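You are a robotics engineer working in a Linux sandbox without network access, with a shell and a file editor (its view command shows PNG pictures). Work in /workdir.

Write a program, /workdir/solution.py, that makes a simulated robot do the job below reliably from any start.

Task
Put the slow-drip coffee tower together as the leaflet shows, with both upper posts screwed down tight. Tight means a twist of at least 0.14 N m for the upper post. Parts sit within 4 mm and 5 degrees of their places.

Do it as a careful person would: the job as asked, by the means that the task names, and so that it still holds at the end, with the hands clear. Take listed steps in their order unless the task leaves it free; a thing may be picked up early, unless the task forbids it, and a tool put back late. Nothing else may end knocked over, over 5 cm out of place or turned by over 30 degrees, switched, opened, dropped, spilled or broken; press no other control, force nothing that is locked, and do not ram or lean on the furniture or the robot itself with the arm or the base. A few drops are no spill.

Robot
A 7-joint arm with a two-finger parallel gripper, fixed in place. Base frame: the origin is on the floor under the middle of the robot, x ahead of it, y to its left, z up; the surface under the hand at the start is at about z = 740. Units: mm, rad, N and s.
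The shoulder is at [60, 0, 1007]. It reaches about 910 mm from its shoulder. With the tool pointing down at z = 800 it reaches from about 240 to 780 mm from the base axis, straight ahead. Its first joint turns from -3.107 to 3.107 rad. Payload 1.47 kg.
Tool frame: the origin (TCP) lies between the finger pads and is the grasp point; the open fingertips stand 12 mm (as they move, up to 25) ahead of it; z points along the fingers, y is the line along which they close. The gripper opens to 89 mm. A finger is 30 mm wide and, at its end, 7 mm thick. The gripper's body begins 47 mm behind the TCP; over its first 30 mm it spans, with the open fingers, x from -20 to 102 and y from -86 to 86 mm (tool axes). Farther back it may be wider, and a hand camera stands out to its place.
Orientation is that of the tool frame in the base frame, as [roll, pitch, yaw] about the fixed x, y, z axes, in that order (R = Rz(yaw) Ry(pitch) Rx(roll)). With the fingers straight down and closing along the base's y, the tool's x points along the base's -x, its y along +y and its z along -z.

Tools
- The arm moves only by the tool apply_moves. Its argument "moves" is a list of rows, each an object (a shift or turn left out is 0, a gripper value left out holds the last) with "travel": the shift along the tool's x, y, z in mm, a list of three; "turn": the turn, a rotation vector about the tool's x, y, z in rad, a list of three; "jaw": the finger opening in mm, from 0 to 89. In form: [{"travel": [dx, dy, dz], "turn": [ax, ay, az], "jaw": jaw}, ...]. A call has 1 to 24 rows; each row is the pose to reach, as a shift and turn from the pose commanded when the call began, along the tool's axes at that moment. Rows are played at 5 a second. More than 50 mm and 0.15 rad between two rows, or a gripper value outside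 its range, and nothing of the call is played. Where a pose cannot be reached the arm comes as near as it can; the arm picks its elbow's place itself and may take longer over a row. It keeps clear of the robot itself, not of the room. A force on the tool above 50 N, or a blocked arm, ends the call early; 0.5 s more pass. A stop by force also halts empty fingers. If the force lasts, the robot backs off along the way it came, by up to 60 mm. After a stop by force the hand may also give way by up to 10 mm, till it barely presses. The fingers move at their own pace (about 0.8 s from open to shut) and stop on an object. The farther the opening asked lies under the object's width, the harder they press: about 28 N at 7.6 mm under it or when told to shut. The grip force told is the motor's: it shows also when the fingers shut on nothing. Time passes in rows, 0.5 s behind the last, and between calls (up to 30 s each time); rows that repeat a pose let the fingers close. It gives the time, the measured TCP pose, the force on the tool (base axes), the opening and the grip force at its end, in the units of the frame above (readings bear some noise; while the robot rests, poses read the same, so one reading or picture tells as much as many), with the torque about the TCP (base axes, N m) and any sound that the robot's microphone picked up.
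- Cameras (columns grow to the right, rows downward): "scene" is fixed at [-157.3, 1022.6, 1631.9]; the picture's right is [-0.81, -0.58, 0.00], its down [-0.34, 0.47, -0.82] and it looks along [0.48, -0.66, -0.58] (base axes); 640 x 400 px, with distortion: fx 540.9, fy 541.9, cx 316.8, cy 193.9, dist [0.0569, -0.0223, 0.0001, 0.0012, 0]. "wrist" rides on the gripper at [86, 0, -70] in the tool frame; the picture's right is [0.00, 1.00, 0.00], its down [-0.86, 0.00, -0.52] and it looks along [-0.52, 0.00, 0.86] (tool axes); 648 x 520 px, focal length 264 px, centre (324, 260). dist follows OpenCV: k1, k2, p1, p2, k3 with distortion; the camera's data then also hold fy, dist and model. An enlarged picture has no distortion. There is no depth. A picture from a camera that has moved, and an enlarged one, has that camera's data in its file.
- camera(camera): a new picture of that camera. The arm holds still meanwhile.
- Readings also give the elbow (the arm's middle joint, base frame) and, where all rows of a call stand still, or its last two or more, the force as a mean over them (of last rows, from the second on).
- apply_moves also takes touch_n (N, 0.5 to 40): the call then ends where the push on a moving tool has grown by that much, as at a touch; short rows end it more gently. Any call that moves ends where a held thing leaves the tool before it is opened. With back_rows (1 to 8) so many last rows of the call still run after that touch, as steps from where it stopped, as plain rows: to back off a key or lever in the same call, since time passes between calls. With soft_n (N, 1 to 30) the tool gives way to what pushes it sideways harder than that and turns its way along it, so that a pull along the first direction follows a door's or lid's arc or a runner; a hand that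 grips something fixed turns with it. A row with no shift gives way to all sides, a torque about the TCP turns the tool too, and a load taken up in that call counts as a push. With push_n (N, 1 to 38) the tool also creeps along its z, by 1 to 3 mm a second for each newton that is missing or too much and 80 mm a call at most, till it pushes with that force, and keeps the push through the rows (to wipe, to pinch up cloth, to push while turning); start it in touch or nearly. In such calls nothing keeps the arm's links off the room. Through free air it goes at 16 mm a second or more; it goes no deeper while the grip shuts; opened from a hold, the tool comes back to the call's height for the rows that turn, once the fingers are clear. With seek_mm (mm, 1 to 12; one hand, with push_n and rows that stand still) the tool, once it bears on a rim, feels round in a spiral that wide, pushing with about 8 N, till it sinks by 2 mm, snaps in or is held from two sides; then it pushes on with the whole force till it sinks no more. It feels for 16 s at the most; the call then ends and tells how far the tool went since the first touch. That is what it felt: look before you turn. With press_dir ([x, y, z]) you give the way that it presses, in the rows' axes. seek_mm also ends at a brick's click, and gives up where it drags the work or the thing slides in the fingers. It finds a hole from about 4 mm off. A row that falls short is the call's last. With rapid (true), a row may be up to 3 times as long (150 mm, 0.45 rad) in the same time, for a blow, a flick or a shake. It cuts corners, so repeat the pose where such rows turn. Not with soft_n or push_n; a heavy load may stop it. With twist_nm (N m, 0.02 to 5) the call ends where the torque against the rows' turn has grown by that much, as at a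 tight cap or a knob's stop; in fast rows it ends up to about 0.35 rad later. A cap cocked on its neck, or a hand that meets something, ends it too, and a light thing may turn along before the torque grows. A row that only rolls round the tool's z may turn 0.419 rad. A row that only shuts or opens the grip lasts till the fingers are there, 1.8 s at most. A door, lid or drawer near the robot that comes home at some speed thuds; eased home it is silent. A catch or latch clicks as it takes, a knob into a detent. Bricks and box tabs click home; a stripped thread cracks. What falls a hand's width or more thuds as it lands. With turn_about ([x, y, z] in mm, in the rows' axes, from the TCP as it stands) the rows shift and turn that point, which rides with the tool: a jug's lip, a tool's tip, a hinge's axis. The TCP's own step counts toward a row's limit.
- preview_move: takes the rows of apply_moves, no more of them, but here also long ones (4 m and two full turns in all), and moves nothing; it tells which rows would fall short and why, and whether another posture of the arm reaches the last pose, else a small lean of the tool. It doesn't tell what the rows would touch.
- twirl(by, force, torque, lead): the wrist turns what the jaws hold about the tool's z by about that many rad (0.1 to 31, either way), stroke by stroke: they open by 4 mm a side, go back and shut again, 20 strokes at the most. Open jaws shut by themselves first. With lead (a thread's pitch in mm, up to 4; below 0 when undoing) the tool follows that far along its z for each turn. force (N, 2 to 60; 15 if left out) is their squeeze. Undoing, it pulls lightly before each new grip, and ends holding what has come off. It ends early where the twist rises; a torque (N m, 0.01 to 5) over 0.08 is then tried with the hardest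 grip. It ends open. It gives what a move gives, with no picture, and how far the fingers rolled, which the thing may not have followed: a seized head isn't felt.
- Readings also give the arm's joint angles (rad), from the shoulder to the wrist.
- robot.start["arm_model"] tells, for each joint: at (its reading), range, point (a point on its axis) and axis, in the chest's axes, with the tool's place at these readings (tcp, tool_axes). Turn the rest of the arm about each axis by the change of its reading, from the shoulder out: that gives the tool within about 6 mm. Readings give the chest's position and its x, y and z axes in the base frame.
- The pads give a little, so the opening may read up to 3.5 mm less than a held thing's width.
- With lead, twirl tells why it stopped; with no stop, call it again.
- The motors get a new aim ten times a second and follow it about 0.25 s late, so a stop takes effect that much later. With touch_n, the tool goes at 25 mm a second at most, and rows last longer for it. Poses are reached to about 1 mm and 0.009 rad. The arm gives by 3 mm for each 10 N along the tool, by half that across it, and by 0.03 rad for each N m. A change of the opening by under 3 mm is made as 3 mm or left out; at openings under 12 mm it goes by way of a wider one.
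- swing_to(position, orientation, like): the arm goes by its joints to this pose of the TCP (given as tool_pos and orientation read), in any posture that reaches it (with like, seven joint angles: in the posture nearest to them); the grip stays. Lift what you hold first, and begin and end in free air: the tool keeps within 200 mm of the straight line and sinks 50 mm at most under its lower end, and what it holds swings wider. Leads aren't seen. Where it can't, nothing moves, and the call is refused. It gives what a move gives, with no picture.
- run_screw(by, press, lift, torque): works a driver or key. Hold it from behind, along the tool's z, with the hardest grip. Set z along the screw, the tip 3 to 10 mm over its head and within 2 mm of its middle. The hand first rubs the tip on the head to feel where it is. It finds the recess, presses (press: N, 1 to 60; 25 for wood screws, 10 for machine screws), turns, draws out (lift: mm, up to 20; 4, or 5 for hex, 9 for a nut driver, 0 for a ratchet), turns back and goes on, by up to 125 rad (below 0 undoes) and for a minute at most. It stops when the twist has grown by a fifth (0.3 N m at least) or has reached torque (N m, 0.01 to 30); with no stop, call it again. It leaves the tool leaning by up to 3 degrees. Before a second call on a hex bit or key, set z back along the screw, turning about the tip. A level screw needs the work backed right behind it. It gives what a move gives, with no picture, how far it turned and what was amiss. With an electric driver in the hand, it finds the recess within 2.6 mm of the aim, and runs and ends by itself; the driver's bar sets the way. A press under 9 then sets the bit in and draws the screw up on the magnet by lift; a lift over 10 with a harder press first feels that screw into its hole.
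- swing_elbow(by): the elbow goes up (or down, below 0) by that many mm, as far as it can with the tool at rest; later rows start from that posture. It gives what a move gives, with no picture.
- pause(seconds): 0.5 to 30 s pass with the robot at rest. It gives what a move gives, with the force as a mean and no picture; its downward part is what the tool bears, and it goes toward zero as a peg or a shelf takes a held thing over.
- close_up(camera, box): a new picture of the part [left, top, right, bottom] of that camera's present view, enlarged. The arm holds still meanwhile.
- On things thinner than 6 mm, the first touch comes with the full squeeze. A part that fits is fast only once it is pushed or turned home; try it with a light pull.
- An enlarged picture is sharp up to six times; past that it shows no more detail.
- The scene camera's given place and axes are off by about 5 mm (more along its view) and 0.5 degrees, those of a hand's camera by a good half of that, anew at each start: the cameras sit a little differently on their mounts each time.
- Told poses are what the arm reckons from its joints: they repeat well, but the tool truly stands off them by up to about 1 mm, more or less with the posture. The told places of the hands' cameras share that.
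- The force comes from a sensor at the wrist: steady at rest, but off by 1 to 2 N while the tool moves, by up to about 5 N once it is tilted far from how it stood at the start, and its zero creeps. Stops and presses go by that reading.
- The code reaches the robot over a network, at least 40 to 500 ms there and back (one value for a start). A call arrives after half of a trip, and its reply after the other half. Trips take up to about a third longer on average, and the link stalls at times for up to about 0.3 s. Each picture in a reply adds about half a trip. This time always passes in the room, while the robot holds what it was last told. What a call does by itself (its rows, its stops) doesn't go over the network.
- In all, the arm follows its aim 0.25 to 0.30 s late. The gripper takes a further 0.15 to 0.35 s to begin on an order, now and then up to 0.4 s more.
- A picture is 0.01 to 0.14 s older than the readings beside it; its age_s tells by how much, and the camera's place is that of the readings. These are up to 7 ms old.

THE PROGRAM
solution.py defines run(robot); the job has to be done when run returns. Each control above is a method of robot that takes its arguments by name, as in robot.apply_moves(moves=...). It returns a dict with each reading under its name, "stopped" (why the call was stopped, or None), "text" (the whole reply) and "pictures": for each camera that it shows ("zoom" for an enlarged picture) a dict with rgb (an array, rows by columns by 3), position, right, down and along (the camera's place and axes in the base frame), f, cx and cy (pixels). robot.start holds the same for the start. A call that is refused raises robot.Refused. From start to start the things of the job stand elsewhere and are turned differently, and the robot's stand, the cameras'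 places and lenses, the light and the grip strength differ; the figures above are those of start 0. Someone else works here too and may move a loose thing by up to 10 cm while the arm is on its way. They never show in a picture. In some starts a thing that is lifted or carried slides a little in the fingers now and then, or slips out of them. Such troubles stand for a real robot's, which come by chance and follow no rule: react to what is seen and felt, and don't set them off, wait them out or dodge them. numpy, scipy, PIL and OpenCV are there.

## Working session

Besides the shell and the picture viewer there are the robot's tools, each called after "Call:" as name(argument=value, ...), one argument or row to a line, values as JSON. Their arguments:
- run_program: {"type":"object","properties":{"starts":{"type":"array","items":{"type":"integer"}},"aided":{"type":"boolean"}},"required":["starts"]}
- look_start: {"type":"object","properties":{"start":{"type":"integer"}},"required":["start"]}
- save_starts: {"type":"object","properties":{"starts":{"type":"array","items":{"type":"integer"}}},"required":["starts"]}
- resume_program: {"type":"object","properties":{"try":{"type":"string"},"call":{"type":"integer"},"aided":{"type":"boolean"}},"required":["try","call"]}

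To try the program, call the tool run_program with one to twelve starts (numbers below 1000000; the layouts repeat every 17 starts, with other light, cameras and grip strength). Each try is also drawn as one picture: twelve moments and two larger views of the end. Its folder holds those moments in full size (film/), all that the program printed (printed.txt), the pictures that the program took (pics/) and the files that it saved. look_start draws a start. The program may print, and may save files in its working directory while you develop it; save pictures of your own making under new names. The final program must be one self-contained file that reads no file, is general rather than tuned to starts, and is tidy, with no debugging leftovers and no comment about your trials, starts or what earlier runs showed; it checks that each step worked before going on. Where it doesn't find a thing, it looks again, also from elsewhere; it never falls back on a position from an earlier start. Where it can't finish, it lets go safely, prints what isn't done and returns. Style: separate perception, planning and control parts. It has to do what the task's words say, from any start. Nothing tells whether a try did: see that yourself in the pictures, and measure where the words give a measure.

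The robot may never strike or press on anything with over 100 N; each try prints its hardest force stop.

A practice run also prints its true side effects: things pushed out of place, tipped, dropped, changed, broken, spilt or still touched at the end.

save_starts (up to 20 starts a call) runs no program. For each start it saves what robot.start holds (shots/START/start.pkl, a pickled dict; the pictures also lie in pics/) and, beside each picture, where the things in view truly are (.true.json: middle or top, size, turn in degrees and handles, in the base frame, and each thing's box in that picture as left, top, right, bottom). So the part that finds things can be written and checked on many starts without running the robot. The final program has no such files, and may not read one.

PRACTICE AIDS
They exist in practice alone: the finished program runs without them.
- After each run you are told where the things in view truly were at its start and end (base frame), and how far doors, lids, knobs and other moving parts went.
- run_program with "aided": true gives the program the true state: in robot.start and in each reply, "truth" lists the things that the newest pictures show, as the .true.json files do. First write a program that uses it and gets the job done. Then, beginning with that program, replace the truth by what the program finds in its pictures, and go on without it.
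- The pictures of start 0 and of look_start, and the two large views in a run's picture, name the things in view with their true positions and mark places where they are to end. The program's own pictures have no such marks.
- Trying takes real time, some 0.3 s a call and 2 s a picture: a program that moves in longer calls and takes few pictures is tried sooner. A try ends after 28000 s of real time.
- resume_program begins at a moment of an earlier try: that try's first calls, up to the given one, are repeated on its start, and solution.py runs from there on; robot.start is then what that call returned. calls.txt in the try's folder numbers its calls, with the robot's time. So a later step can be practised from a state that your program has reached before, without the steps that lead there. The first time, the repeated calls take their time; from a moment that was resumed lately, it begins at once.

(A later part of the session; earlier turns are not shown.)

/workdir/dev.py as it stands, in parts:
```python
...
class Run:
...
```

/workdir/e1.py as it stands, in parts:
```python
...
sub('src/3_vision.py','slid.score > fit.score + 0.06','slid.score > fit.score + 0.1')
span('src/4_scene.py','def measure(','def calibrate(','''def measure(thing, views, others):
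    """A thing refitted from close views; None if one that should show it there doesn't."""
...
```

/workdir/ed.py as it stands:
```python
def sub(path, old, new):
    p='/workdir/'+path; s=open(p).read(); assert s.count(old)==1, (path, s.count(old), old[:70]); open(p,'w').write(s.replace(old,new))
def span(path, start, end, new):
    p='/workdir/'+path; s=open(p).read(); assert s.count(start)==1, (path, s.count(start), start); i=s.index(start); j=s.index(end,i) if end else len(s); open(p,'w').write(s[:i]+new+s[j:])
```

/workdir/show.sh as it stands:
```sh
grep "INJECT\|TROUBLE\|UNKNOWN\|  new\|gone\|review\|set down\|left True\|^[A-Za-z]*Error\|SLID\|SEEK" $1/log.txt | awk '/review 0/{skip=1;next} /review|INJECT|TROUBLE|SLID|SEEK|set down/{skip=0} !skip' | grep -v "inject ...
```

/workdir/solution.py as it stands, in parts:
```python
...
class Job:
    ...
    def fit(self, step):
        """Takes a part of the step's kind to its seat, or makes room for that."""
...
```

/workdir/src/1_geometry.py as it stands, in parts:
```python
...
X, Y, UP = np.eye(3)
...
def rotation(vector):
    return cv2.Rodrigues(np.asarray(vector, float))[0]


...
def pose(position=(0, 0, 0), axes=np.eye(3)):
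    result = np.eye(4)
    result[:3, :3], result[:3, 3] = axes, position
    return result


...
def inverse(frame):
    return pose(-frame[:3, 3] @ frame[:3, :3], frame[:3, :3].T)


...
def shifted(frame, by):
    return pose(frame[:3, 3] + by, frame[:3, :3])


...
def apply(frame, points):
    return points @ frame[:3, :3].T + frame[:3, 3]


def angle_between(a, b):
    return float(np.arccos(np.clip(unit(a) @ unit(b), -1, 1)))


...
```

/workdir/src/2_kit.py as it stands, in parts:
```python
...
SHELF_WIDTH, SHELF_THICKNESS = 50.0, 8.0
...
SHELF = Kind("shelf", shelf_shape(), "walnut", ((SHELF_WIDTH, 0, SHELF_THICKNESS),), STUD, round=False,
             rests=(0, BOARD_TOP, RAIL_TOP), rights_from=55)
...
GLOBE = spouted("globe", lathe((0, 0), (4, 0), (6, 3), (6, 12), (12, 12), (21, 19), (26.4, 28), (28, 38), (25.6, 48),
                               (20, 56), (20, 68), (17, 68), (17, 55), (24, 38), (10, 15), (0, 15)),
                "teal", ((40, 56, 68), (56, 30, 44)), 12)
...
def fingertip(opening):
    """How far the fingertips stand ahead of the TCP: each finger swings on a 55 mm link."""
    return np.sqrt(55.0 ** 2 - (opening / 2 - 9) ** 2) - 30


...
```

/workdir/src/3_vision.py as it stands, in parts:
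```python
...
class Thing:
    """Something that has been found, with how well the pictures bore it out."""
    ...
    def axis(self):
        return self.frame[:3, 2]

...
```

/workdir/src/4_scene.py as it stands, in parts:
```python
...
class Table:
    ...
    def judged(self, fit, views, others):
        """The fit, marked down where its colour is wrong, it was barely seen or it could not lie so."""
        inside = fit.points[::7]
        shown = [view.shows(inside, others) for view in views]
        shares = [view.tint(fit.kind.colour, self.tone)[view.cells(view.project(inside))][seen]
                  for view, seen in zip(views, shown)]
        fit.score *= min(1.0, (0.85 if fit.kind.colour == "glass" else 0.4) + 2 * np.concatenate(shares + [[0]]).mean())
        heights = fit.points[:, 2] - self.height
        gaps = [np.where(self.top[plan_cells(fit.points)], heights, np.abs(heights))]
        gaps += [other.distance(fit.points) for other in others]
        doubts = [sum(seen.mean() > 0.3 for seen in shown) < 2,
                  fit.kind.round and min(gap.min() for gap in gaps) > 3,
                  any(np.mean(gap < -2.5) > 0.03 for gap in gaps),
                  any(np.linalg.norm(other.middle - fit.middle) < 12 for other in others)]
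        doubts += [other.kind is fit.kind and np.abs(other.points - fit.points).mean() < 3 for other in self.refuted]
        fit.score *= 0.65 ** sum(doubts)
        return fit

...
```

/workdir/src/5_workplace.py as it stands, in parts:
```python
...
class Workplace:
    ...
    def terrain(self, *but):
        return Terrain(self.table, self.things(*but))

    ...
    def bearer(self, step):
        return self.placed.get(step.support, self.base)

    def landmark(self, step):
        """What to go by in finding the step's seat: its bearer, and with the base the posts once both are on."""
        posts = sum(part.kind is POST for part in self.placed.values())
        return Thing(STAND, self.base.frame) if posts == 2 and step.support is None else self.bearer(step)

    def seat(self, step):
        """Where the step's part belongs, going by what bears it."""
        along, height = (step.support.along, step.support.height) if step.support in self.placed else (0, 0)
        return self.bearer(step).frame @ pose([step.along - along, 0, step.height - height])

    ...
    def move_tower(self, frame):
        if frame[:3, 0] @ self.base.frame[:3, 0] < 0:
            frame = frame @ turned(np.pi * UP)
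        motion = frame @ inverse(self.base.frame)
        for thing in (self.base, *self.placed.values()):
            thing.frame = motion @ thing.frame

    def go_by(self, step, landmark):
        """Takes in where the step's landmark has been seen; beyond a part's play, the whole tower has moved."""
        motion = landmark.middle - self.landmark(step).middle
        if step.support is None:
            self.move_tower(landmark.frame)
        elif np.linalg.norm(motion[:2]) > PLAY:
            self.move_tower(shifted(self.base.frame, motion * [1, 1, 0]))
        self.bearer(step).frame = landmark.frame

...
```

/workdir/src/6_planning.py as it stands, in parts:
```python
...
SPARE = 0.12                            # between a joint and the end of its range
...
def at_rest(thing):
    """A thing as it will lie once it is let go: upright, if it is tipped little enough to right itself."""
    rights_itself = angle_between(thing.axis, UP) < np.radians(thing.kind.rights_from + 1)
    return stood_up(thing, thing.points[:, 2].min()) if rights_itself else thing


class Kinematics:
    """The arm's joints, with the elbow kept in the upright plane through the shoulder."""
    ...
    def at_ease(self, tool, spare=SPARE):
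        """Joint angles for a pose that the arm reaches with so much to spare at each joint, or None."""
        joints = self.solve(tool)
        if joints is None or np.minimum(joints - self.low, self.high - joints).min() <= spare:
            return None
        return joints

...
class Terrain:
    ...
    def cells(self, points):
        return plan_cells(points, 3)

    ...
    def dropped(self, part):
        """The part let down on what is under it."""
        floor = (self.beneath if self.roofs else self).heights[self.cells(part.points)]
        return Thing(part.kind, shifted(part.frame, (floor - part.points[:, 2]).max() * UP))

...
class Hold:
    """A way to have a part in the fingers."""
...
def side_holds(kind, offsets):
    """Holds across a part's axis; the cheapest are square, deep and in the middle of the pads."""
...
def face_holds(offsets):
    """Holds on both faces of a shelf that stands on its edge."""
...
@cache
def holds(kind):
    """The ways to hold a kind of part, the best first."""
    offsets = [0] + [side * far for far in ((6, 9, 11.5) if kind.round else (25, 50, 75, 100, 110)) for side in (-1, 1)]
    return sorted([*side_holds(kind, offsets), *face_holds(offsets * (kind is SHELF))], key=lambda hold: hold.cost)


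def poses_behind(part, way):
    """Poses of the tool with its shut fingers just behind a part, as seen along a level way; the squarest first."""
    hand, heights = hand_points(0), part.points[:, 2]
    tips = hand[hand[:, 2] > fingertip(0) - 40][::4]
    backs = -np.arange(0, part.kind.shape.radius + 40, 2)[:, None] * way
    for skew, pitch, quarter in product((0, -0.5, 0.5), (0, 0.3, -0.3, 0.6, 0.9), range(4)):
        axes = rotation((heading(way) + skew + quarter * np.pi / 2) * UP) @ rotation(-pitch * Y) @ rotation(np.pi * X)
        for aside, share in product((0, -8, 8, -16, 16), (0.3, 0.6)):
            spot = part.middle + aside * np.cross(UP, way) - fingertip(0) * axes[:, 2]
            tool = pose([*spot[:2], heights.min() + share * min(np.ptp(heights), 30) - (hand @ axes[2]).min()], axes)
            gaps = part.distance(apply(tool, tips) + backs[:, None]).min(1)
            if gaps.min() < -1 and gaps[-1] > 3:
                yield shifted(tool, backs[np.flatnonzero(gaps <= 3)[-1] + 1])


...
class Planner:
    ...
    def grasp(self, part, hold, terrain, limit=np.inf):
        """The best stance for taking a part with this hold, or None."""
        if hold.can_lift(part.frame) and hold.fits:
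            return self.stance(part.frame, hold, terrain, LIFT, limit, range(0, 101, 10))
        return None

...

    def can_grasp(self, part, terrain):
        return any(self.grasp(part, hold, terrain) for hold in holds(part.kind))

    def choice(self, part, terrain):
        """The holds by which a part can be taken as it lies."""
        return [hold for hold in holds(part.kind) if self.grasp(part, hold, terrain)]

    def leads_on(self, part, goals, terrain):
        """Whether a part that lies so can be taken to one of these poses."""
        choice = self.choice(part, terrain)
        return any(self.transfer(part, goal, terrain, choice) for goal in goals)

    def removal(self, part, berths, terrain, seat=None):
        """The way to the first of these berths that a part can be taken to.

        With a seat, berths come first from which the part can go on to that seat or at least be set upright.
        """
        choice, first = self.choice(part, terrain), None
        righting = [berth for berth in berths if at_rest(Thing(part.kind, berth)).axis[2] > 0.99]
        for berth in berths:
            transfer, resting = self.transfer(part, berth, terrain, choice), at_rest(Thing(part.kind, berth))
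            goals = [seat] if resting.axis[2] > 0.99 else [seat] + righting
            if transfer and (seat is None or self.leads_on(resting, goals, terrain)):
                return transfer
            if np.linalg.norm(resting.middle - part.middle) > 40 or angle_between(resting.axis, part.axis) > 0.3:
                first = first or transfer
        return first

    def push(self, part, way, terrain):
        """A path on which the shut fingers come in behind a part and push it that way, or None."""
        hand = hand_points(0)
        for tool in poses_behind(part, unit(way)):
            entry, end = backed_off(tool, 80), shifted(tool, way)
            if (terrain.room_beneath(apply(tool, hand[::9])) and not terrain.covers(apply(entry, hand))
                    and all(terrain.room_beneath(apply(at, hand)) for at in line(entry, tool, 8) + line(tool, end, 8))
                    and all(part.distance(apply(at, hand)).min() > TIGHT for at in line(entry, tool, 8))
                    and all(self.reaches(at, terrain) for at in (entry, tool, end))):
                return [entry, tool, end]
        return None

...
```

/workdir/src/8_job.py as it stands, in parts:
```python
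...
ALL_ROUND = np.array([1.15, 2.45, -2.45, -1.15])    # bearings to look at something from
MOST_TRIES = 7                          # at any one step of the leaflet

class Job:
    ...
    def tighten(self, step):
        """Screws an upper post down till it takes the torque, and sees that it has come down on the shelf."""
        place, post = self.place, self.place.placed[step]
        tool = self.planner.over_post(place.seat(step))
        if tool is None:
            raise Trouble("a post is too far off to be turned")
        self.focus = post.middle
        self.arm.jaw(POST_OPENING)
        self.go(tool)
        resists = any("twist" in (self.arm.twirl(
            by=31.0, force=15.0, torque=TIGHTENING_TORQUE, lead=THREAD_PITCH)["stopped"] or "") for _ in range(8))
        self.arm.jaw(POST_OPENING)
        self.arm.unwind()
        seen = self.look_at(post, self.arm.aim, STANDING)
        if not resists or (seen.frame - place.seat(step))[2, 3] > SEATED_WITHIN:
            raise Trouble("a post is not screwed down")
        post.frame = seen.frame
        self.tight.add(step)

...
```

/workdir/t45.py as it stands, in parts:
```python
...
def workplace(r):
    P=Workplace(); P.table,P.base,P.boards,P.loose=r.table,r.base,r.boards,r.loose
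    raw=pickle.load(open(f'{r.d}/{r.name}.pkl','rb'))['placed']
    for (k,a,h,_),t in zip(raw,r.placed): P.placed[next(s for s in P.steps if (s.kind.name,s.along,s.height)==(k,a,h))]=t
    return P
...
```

View /workdir/tmp/a.png

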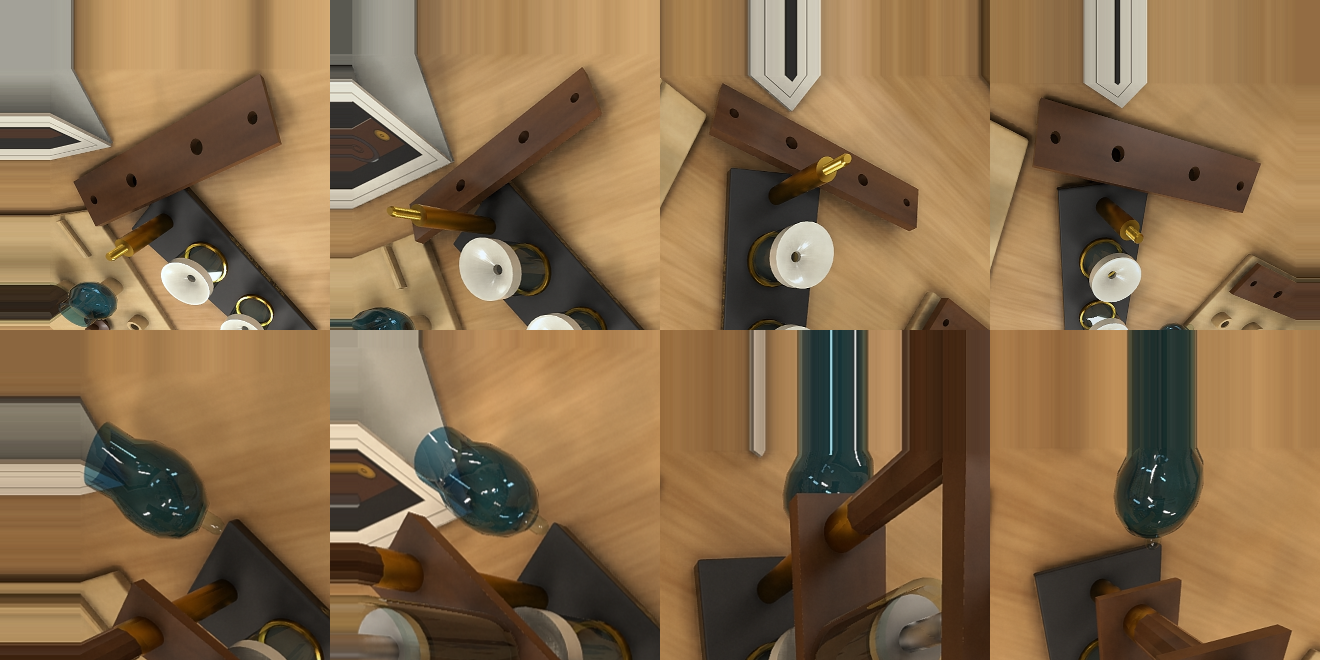

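```bash
cd /workdir && cat > t62.py <<'E'
from t45 import *
for run,dump,kind in (('025_start221','end',SHELF),('025_start219','end',GLOBE)):
    r=Run(run,dump); r.name=dump; P=workplace(r); pl=Planner(Kinematics(r.start))
    part=[t for t in P.loose if t.kind is kind][0]; print(part.middle,part.axis,part.frame[:3,0])
    ter=P.terrain(part); H=[h for h in holds(kind) if h.fits]
    def count(ter,tag):
        c=[h for h in H if pl.grasp(part,h,ter)]; print(tag,len(c),[ (h.frame[:3,3].round(),h.frame[:3,2]) for h in c[:3]])
    count(ter,'as is')
    o=pl.reaches; pl.reaches=lambda *a:True; count(ter,'no reach limit'); pl.reaches=lambda t,terr,s=SPARE:pl.kinematics.at_ease(t,s) is not None; count(ter,'no underside'); pl.reaches=o
    count(P.terrain(part,*[t for s,t in P.placed.items() if s.height>60]),'low tower')
    h=ter.heights; c=ter.cells(part.middle); im=np.clip((h[c[0]-130:c[0]+130,c[1]-130:c[1]+130]-730)*1.2,0,255).astype(np.uint8); im=cv2.cvtColor(im,cv2.COLOR_GRAY2BGR)
    a,b=ter.cells(part.points); im[a-c[0]+130,b-c[1]+130,2]=200; cv2.imwrite(f'tmp/{kind.name}.png',cv2.resize(im,None,fx=2,fy=2))
cv2.imwrite('tmp/a.png',np.hstack([cv2.imread('tmp/shelf.png'),cv2.imread('tmp/globe.png')]))
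E
python3 t62.py | cut -c1-260
```

```text
[673.18  93.62 752.49] [0.32 0.07 0.95] [-0.2   0.98 -0.  ]
as is 0 []
no reach limit 0 []
no underside 0 []
low tower 0 []
[476.75 568.28 765.75] [0.16 0.92 0.37] [ 0.98 -0.11 -0.16]
as is 0 []
no reach limit 45 [(array([29.,  0., 35.]), array([-0.87,  0.  , -0.5 ])), (array([29.,  0., 33.]), array([-0.87,  0.  , -0.5 ])), (array([27.,  0., 35.]), array([-0.87,  0.  , -0.5 ]))]
no underside 0 []
low tower 147 [(array([34.,  0., 27.]), array([-0.97,  0.  , -0.26])), (array([34.,  0., 25.]), array([-0.97,  0.  , -0.26])), (array([34.,  0., 21.]), array([-0.97,  0.  , -0.26]))]
```

View /workdir/tmp/a.png

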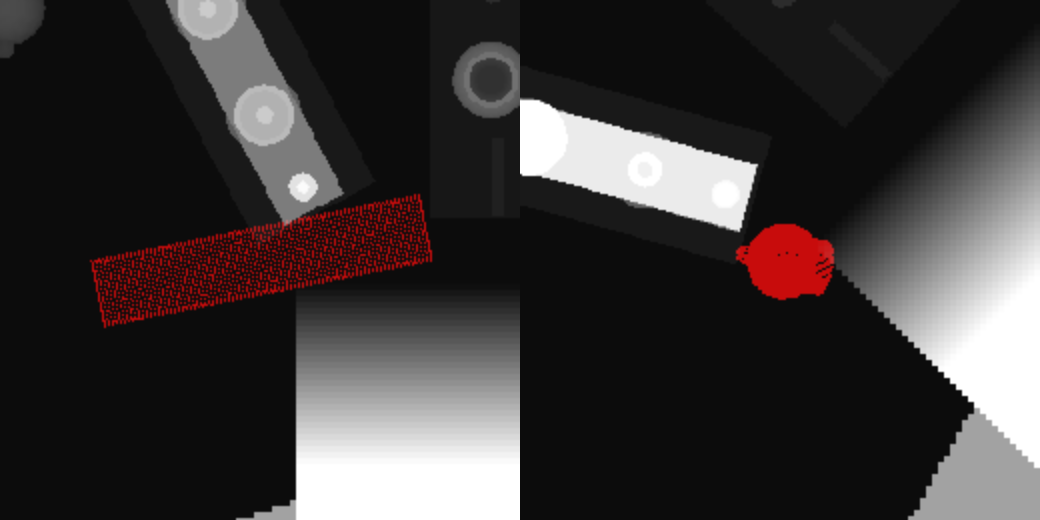

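```bash
cd /workdir && cat > t63.py <<'E'
from t45 import *
r=Run('025_start221','end'); r.name='end'; P=workplace(r); pl=Planner(Kinematics(r.start))
part=[t for t in P.loose if t.kind is SHELF][0]; ter=P.terrain(part); H=[h for h in holds(SHELF) if h.fits]
print(Counter((round(float(fingertip(50)-apply(h.frame,np.array([0,0,8.]))[2]),1)) for h in H if h.frame[2,2]<-0.999))
for roll in (0,5,10,14,20,30,45,60):
    t=Thing(SHELF,pose([600,-200,800],rotation(1.2*UP)@rotation(np.radians(roll)*X))); t=ter.dropped(t)
    c=[h for h in H if pl.grasp(t,h,ter)]; print(roll,t.middle,len(c),[(h.frame[:3,3].round(1),h.frame[:3,2]) for h in c[:2]])
E
python3 t63.py | cut -c1-220
```

```text
Counter({10.5: 11, 12.5: 11, 16.0: 11, 22.0: 11, 14.0: 11, 20.0: 11, 8.5: 11, 7.0: 11, 5.0: 11})
0 [ 600.   -200.    761.22] 335 [(array([-0. ,  0. , 20.1]), array([ 0.,  0., -1.])), (array([-0. ,  0. , 18.1]), array([ 0.,  0., -1.]))]
5 [ 600.32 -200.13  763.38] 356 [(array([-0. ,  0. , 20.1]), array([ 0.,  0., -1.])), (array([-0. ,  0. , 18.1]), array([ 0.,  0., -1.]))]
10 [ 600.65 -200.25  765.5 ] 365 [(array([-0. ,  0. , 20.1]), array([ 0.,  0., -1.])), (array([-0. ,  0. , 18.1]), array([ 0.,  0., -1.]))]
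14 [ 600.9  -200.35  767.15] 353 [(array([-0. ,  0. , 20.1]), array([ 0.,  0., -1.])), (array([-0. ,  0. , 18.1]), array([ 0.,  0., -1.]))]
20 [ 601.28 -200.5   769.53] 268 [(array([-0. ,  0. , 20.1]), array([ 0.,  0., -1.])), (array([-0. ,  0. , 22.1]), array([ 0.,  0., -1.]))]
30 [ 601.86 -200.72  773.18] 36 [(array([-89.1,   0. , -34. ]), array([ 0.5 ,  0.  , -0.87])), (array([-88.1,   0. , -32.3]), array([ 0.5 ,  0.  , -0.87]))]
45 [ 602.64 -201.02  777.72] 106 [(array([ 0. , -4. , 25.8]), array([0., 1., 0.])), (array([ 0. ,  4. , 25.8]), array([ 0., -1.,  0.]))]
60 [ 603.23 -201.26  780.87] 135 [(array([ 6.5, -4. , 24.9]), array([0., 1., 0.])), (array([ 6.5,  4. , 24.9]), array([ 0., -1.,  0.]))]
```

```bash
cd /workdir && sed -i 's/ter=P.terrain(part)/ter=Terrain(P.table,[])/; s/\[600,-200,800\]/[520,-100,800]/' t63.py && python3 t63.py | cut -c1-200
```

```text
Counter({10.5: 11, 12.5: 11, 16.0: 11, 22.0: 11, 14.0: 11, 20.0: 11, 8.5: 11, 7.0: 11, 5.0: 11})
0 [ 520.   -100.    744.54] 11 [(array([-0. ,  0. , 25.6]), array([ 0.,  0., -1.])), (array([25. ,  0. , 25.6]), array([ 0.,  0., -1.]))]
5 [ 520.32 -100.13  746.71] 11 [(array([-0. ,  0. , 25.6]), array([ 0.,  0., -1.])), (array([25. ,  0. , 25.6]), array([ 0.,  0., -1.]))]
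10 [ 520.65 -100.25  748.82] 11 [(array([-0. ,  0. , 25.6]), array([ 0.,  0., -1.])), (array([25. ,  0. , 25.6]), array([ 0.,  0., -1.]))]
14 [ 520.9  -100.35  750.47] 0 []
20 [ 521.28 -100.5   752.85] 0 []
30 [ 521.86 -100.72  756.51] 0 []
45 [ 522.64 -101.02  761.05] 84 [(array([ 6.5, -4. , 24.9]), array([0., 1., 0.])), (array([ 6.5,  4. , 24.9]), array([ 0., -1.,  0.]))]
60 [ 523.23 -101.26  764.19] 112 [(array([ 0. , -4. , 25.8]), array([0., 1., 0.])), (array([ 6.5, -4. , 24.9]), array([0., 1., 0.]))]
```

```bash
cd /workdir && rm -rf src_025 && cp -r src src_025 && sed -n 1,110p src/1_geometry.py | grep -n "^def \|^import\|^from\|\"\"\"" ; cat ed.py
```

```text
1:"""Assembles the slow-drip coffee tower.
5:"""
6:from collections import Counter
7:from contextlib import suppress
8:from dataclasses import dataclass
9:from functools import cache, cached_property
10:from itertools import product
12:import cv2
13:import numpy as np
14:from scipy.spatial.transform import Rotation
23:def unit(v):
27:def rotation(vector):
31:def turn_of(matrix):
35:def pose(position=(0, 0, 0), axes=np.eye(3)):
41:def tool_pose(reply):
45:def inverse(frame):
49:def turned(vector):
53:def shifted(frame, by):
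57:def between(start, end, share):
58:    """The pose that share of the way from start to end."""
63:def apart(first, second):
64:    """How far two poses of the hand are apart, at their worst within a finger's length."""
69:def apply(frame, points):
73:def angle_between(a, b):
77:def axes_along(axis):
78:    """The smallest rotation that takes z to the given axis."""
83:def level(angle):
87:def heading(vector):
91:def spread(low, high, step):
92:    """Evenly spaced values from low to high, both included, at most a step apart."""
96:def lattice(*values):
100:def circle(radius, z, step):
101:    """Points on a circle round the z axis, with the direction outward and the tangent at each."""
108:    """A turned solid, given by its (radius, height) profile, which runs anticlockwise."""
def sub(path, old, new):
    p='/workdir/'+path; s=open(p).read(); assert s.count(old)==1, (path, s.count(old), old[:70]); open(p,'w').write(s.replace(old,new))
def span(path, start, end, new):
    p='/workdir/'+path; s=open(p).read(); assert s.count(start)==1, (path, s.count(start), start); i=s.index(start); j=s.index(end,i) if end else len(s); open(p,'w').write(s[:i]+new+s[j:])
```

```bash
cd /workdir && cat > tmp/e.py <<'E'
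from ed import *
sub('src/1_geometry.py','def between(start, end, share):','''def level_with(frame, other):
    """The frame, raised or lowered to the other's height."""
    return shifted(frame, (other - frame)[2, 3] * UP)


def between(start, end, share):''')
sub('src/5_workplace.py','motion = frame @ inverse(self.base.frame)','motion = level_with(frame, self.base.frame) @ inverse(self.base.frame)')
sub('src/5_workplace.py','self.move_tower(shifted(self.base.frame, motion * [1, 1, 0]))\n        self.bearer(step).frame = landmark.frame',
 'self.move_tower(shifted(self.base.frame, motion))\n        self.bearer(step).frame = level_with(landmark.frame, self.bearer(step).frame)')
sub('src/8_job.py','post.frame = seen.frame','post.frame = level_with(seen.frame, place.seat(step))')
sub('src/6_planning.py','''def poses_behind(part, way):''','''@cache
def makeshift_holds(kind):
    """Holds that will do for setting a part aside: on two opposite edges of a shelf that lies tipped."""
    found = []
    for roll, offset, bare in product(np.radians([10, -10, 20, -20, 28, -28]), offsets_along(kind), (2, 3.5)):
        axes = rotation(roll * X) @ rotation(np.pi * Y)
        width, depth = np.abs(axes[1:, 1:]) @ [SHELF_WIDTH, SHELF_THICKNESS]
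        middle = [offset, 0, fingertip(width) + bare - depth / 2]
        found.append(Hold(kind, pose(middle - axes @ kind.shape.middle, axes), width,
                          bare + 6 * abs(roll) + abs(offset) / 40))
    return sorted(found, key=lambda hold: hold.cost) if kind is SHELF else []


def poses_behind(part, way):''')
span('src/6_planning.py','@cache\ndef holds(kind):','@cache\ndef makeshift','''def offsets_along(kind):
    """How far from the middle of the pads a part's middle may be."""
    return [0] + [side * far for far in ((6, 9, 11.5) if kind.round else (25, 50, 75, 100, 110)) for side in (-1, 1)]


@cache
def holds(kind):
    """The ways to hold a kind of part, the best first."""
    offsets = offsets_along(kind)
    return sorted([*side_holds(kind, offsets), *face_holds(offsets * (kind is SHELF))], key=lambda hold: hold.cost)


''')
span('src/6_planning.py','    def can_grasp(self, part, terrain):','    def leads_on','''    def can_grasp(self, part, terrain):
        return any(self.grasp(part, hold, terrain) for hold in holds(part.kind) + makeshift_holds(part.kind))

    def choice(self, part, terrain):
        """The holds by which a part can be taken as it lies."""
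        return [hold for hold in holds(part.kind) + makeshift_holds(part.kind) if self.grasp(part, hold, terrain)]

''')
span('src/6_planning.py','''        for berth in berths:
            transfer, resting''','    def push(','''        for berth in berths:
            resting = at_rest(Thing(part.kind, berth))
            if np.linalg.norm(resting.middle - part.middle) > 25 or angle_between(resting.axis, part.axis) > 0.2:
                transfer = self.transfer(part, berth, terrain, choice)
                goals = [seat] if resting.axis[2] > 0.99 else [seat] + righting
                if transfer and (seat is None or self.leads_on(resting, goals, terrain)):
                    return transfer
                first = first or transfer
        return first

''')
sub('src/8_job.py','MOST_TRIES = 7 ','MOST_TRIES = 9 ')
E
PYTHONPATH=. python3 tmp/e.py && sed -i 's/H=\[h for h in holds(SHELF) if h.fits\]/H=[h for h in holds(SHELF)+makeshift_holds(SHELF) if h.fits]; print(sum(h.fits for h in makeshift_holds(SHELF)),len(makeshift_holds(SHELF)))/; s/(0,5,10,14,20,30,45,60)/(0,10,14,20,27.5,33,38,45)/' t63.py && python3 t63.py | cut -c1-170; python3 t48.py 025_start221 before22 | cut -c1-250
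```

```text
132 132
Counter({10.5: 11, 12.5: 11, 16.0: 11, 22.0: 11, 14.0: 11, 20.0: 11, 8.5: 11, 7.0: 11, 5.0: 11})
0 [ 520.   -100.    744.54] 11 [(array([-0. ,  0. , 25.6]), array([ 0.,  0., -1.])), (array([25. ,  0. , 25.6]), array([ 0.,  0., -1.]))]
10 [ 520.65 -100.25  748.82] 55 [(array([-0. ,  0. , 25.6]), array([ 0.,  0., -1.])), (array([25. ,  0. , 25.6]), array([ 0.,  0., -1.]))]
14 [ 520.9  -100.35  750.47] 22 [(array([-0. , -0.7, 21.7]), array([ 0.  ,  0.17, -0.98])), (array([-0. ,  0.7, 21.7]), array([ 0.  , -0.17, -0.98]))]
20 [ 521.28 -100.5   752.85] 66 [(array([-0. , -1.4, 16.1]), array([ 0.  ,  0.34, -0.94])), (array([-0. ,  1.4, 16.1]), array([ 0.  , -0.34, -0.94]))]
27.5 [ 521.72 -100.67  755.63] 66 [(array([-0. , -1.9, 13.2]), array([ 0.  ,  0.47, -0.88])), (array([-0. ,  1.9, 13.2]), array([ 0.  , -0.47, -0.88]))]
33 [ 522.03 -100.79  757.51] 22 [(array([-0. , -1.9, 14.7]), array([ 0.  ,  0.47, -0.88])), (array([-0. ,  1.9, 14.7]), array([ 0.  , -0.47, -0.88]))]
38 [ 522.3  -100.89  759.08] 106 [(array([ 6.5, -4. , 24.9]), array([0., 1., 0.])), (array([-25. ,  -4. ,  25.8]), array([0., 1., 0.]))]
45 [ 522.64 -101.02  761.05] 84 [(array([ 6.5, -4. , 24.9]), array([0., 1., 0.])), (array([ 6.5,  4. , 24.9]), array([ 0., -1.,  0.]))]
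missing [] 5s
direct shelf [673.18  93.62 752.49] [0.32 0.07 0.95] 0.86 None []
clear shelf [673.18  93.62 752.49] [0.32 0.07 0.95] 0.86 (np.float64(14.28737813290528), np.float64(50.62957307194584), array([[ -0.15,  -0.03,  -0.99],
       [680.81,  69.71, 770.1 ]]), array([[  0.32,   0.07,   0.95],
       [709.73, -67.77, 748.98]]), array([-0.15, -0.03, -0.99])) 13s
```

```bash
cd /workdir && cat > tmp/e.py <<'E'
from ed import *
span('src/6_planning.py','''    found = []
    for roll, offset, bare''','''        axes = rotation(roll * X)''','''    found, offsets = [], offsets_along(kind) * (kind is SHELF)
    for roll, offset, bare in product(np.radians([10, -10, 20, -20, 28, -28]), offsets, (2, 3.5)):
''')
sub('src/6_planning.py',' if kind is SHELF else []','')
E
PYTHONPATH=. python3 tmp/e.py; ls *.py | grep -v "^t[0-9]" | tr '\n' ' '; cat inject.py; cat resume.py 2>/dev/null; tail -5 runs/025_start221/calls.txt | cut -c1-150;  bash show.sh runs/025_start217 | tail -14
```

```text
build.py debug.py dev.py devlib.py e1.py e10.py e11.py e2.py e3.py e4.py e5.py e6.py e7.py e8.py e9.py ed.py exp.py exp1.py fitdev.py inject.py mont.py probe.py solution.py t_cal.py t_fing.py t_geo.py 
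# ---- practice only: opens the fingers on purpose to exercise the recovery
RNG = [None]; FUSE = [None]; DROPPED = Counter(); MAXT[0] = 45
class Dropper:
    def __init__(s, r): s.r = r
    def __getattr__(s, n): return getattr(s.r, n)
    def apply_moves(s, moves, **k):
        if FUSE[0] is None or k or "jaw" in moves[0] or not JOB[0].hold: return s.r.apply_moves(moves=moves, **k)
        if FUSE[0] >= len(moves):
            FUSE[0] -= len(moves); return s.r.apply_moves(moves=moves, **k)
        n, FUSE[0] = FUSE[0], None
        moves = [dict(m) for m in moves[:n + 3]]; moves[n]["jaw"] = min(89, JOB[0].hold.width + 14)
        s.r.apply_moves(moves=moves); reply = s.r.apply_moves(moves=[{"jaw": 0.0}]); log("  INJECT", JOB[0].hold.kind.name, reply["tool_pos"])
        return {**reply, "stopped": "injected slipped"}
@wrap(Job, "take")
def _(orig, self, part, tr):
    if RNG[0] is None: RNG[0] = np.random.default_rng(int(abs(self.place.base.frame[0, 3]) * 1000)); self.arm.robot = Dropper(self.arm.robot)
    FUSE[0] = None; orig(self, part, tr); step = self.pending()[0]
    if DROPPED[step] < 1 and RNG[0].random() < (0.4 if step.kind is SHELF else 0.22) and tr.seat[2, 3] > 0 and np.allclose(tr.seat, self.place.seat(step)):
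        DROPPED[step] += 1; FUSE[0] = int(RNG[0].integers(2, 26))
727 1789.4 s close_up
728 1792.6 s apply_moves
729 1793.9 s swing_to
730 1795.1 s swing_to
731 1795.4 s close_up
[2324] UNKNOWN globe lid [119.0, 756.0, 14.0] -101.0 0
[2410] review 20 views 256-267 missing ['lid']
[2410] UNKNOWN globe lid [119.0, 756.0, 14.0] -101.0 0
[2457] new lid [ 419.7 438.3 1007. ] tilt 0.2 score 0.51
[2457] UNKNOWN globe lid [119.0, 756.0, 14.0] -101.0 0
[2495] TROUBLE no lid can be reached [ 325.8 466.2 1131.3] 0.0
[2558] UNKNOWN globe lid [119.0, 756.0, 14.0] -101.0 0
[2558] TROUBLE no lid can be reached [ -17.5 581.3 1081.1] 0.0
[2626] UNKNOWN globe lid [119.0, 756.0, 14.0] -101.0 0
[2626] TROUBLE no lid can be reached [ -16.3 581.3 1080.7] 0.0
[2692] UNKNOWN globe lid [119.0, 756.0, 14.0] -101.0 0
[2692] TROUBLE no lid can be reached [ -16.7 581.2 1080.7] 0.0
 if len(TROUBLES) > MAXT[0] or (len(TROUBLES) > 3 and len(set(TROUBLES[-4:])) == 1 and "slipped" not in TROUBL
RuntimeError: too many troubles
```

```bash
cd /workdir && awk '/STEP lid/{p=1} p' runs/025_start217/log.txt | grep -v "swing\|UNKNOWN" | sed 's/  */ /g' | cut -c1-150 | head -40
```

```text
[2223 548 c1016] STEP lid -45.0
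[2223 549 c1016] take lid [499.9 221. 764.2] tilt 0.0 score 0.79 costs 2.1 0.9 0.8 foot [-6. 0. 41.98] ax [ 0. 0. -1.]
[2242 550 c1028] measure lid [243, 244] d [ 0.51 0.23 -0.04] [-0. 0. -0.] score 0.84
[2248 550 c1031] taken 14.8
[2250 550 c1033] carried 68 left 171 z 862 3s
[2259 551 c1038] measure globe [245, 246] d [-0.01 -0.4 0.34] [ 0. -0. -0.] score 0.83
[2259 552 c1039] hand 247 d [ 0.18 -0.56 0.17] [-0. 0. 0.] score 0.77
[2264 552 c1042] hand 248 d [0.04 0.06 0.04] [-0. 0. 0.] score 0.82
[2268 552 c1044] lower from [ 0.36 -0.52 14.36] to [ 0.66 -0.02 -0.34] calls 1 14.8
[2272 552 c1047] seated True d [ 0.83 0.29 -0.02] [ 0. -0. 0.] score 0.85
[2272 552 c1047] STEP lid 45.0
[2272 552 c1047] take lid [101.4 459.6 758.5] tilt 28.8 score 0.74 costs 1.8 0.6 0.8 foot [-0. 0. 41.98] ax [ 0. 0. -1.]
[2290 553 c1059] measure lid [250, 251] d [-0.49 0.31 -0.06] [-0.3 0.3 0. ] score 0.87
[2295 553 c1062] taken 14.8
[2300 554 c1066] carried 94 left 170 z 864 5s
[2302 554 c1067] INJECT lid [214.2, 497.6, 973.9]
[2304 554 c1068] NOTE: injected slipped ['heard: thud'] [0.0, 0.6, 0.0] [214.2, 497.6, 973.9] 0.0
[2304 554 c1068] TROUBLE a move was stopped (injected slipped) [214.2 497.6 973.9] 0.0
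[2324 631 c1080] review 19 views 252-255 base [384.6 466.42 740.14] mount [ 0.5 1.09 -0.53] missing ['lid']
[2410 708 c1115] review 20 views 256-267 base [384.44 466.7 740.14] mount [ 0.5 1.09 -0.53] missing ['lid']
[2457 732 c1128] review 21 views 268-272 base [384.24 466.95 739.92] mount [ 0.5 1.09 -0.53] missing []
[2457 732 c1128] new lid [ 419.7 438.3 1007. ] tilt 0.2 score 0.51
[2495 734 c1138] verify [273, 274, 275, 276] lid [ 419.7 438.3 1007. ] tilt 0.2 score 0.51 -> 0.62
[2495 734 c1138] STEP lid 45.0
[2495 742 c1138] TROUBLE no lid can be reached [ 325.8 466.2 1131.3] 0.0
[2558 749 c1171] review 23 views 277-288 base [384.6 466.77 740.04] mount [ 0.5 1.09 -0.53] missing []
[2558 749 c1171] STEP lid 45.0
[2558 756 c1171] TROUBLE no lid can be reached [ -17.5 581.3 1081.1] 0.0
[2626 762 c1206] review 25 views 289-300 base [384.57 466.95 739.99] mount [ 0.5 1.09 -0.53] missing []
[2626 762 c1206] STEP lid 45.0
[2626 769 c1206] TROUBLE no lid can be reached [ -16.3 581.3 1080.7] 0.0
[2692 775 c1240] review 27 views 301-312 base [384.63 466.92 739.97] mount [ 0.5 1.09 -0.53] missing []
[2692 775 c1240] STEP lid 45.0
[2692 782 c1240] TROUBLE no lid can be reached [ -16.7 581.2 1080.7] 0.0
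[2692 782 c1240] Traceback (most recent call last):
 File "solution.py", line 2250, in assemble
 self.fit(step)
 ~~~~~~~~^^^^^^
 File "solution.py", line 2288, in <lambda>
 setattr(cls, name, lambda *a, **k: f(orig, *a, **k))
```

```bash
cd /workdir && cat > tmp/e.py <<'E'
from ed import *
sub('src/4_scene.py','''                  any(np.mean(gap < -2.5) > 0.03 for gap in gaps),
                  any(np.linalg.norm(other.middle - fit.middle) < 12 for other in others)]
''','''                  any(np.mean(gap < -2.5) > 0.03 for gap in gaps)]
        doubts += [1 + (other.kind is fit.kind) for other in others if np.linalg.norm(other.middle - fit.middle) < 12]
''')
E
PYTHONPATH=. python3 tmp/e.py; sed -i 's/(0.4 if step.kind is SHELF else 0.22)/(0.8 if step.kind is SHELF else 0.15)/' inject.py; python3 build.py debug.py inject.py && python3 -c "import ast;ast.parse(open('solution.py').read())"; awk 'length>120' src/*.py
```

```text
2464 lines
```

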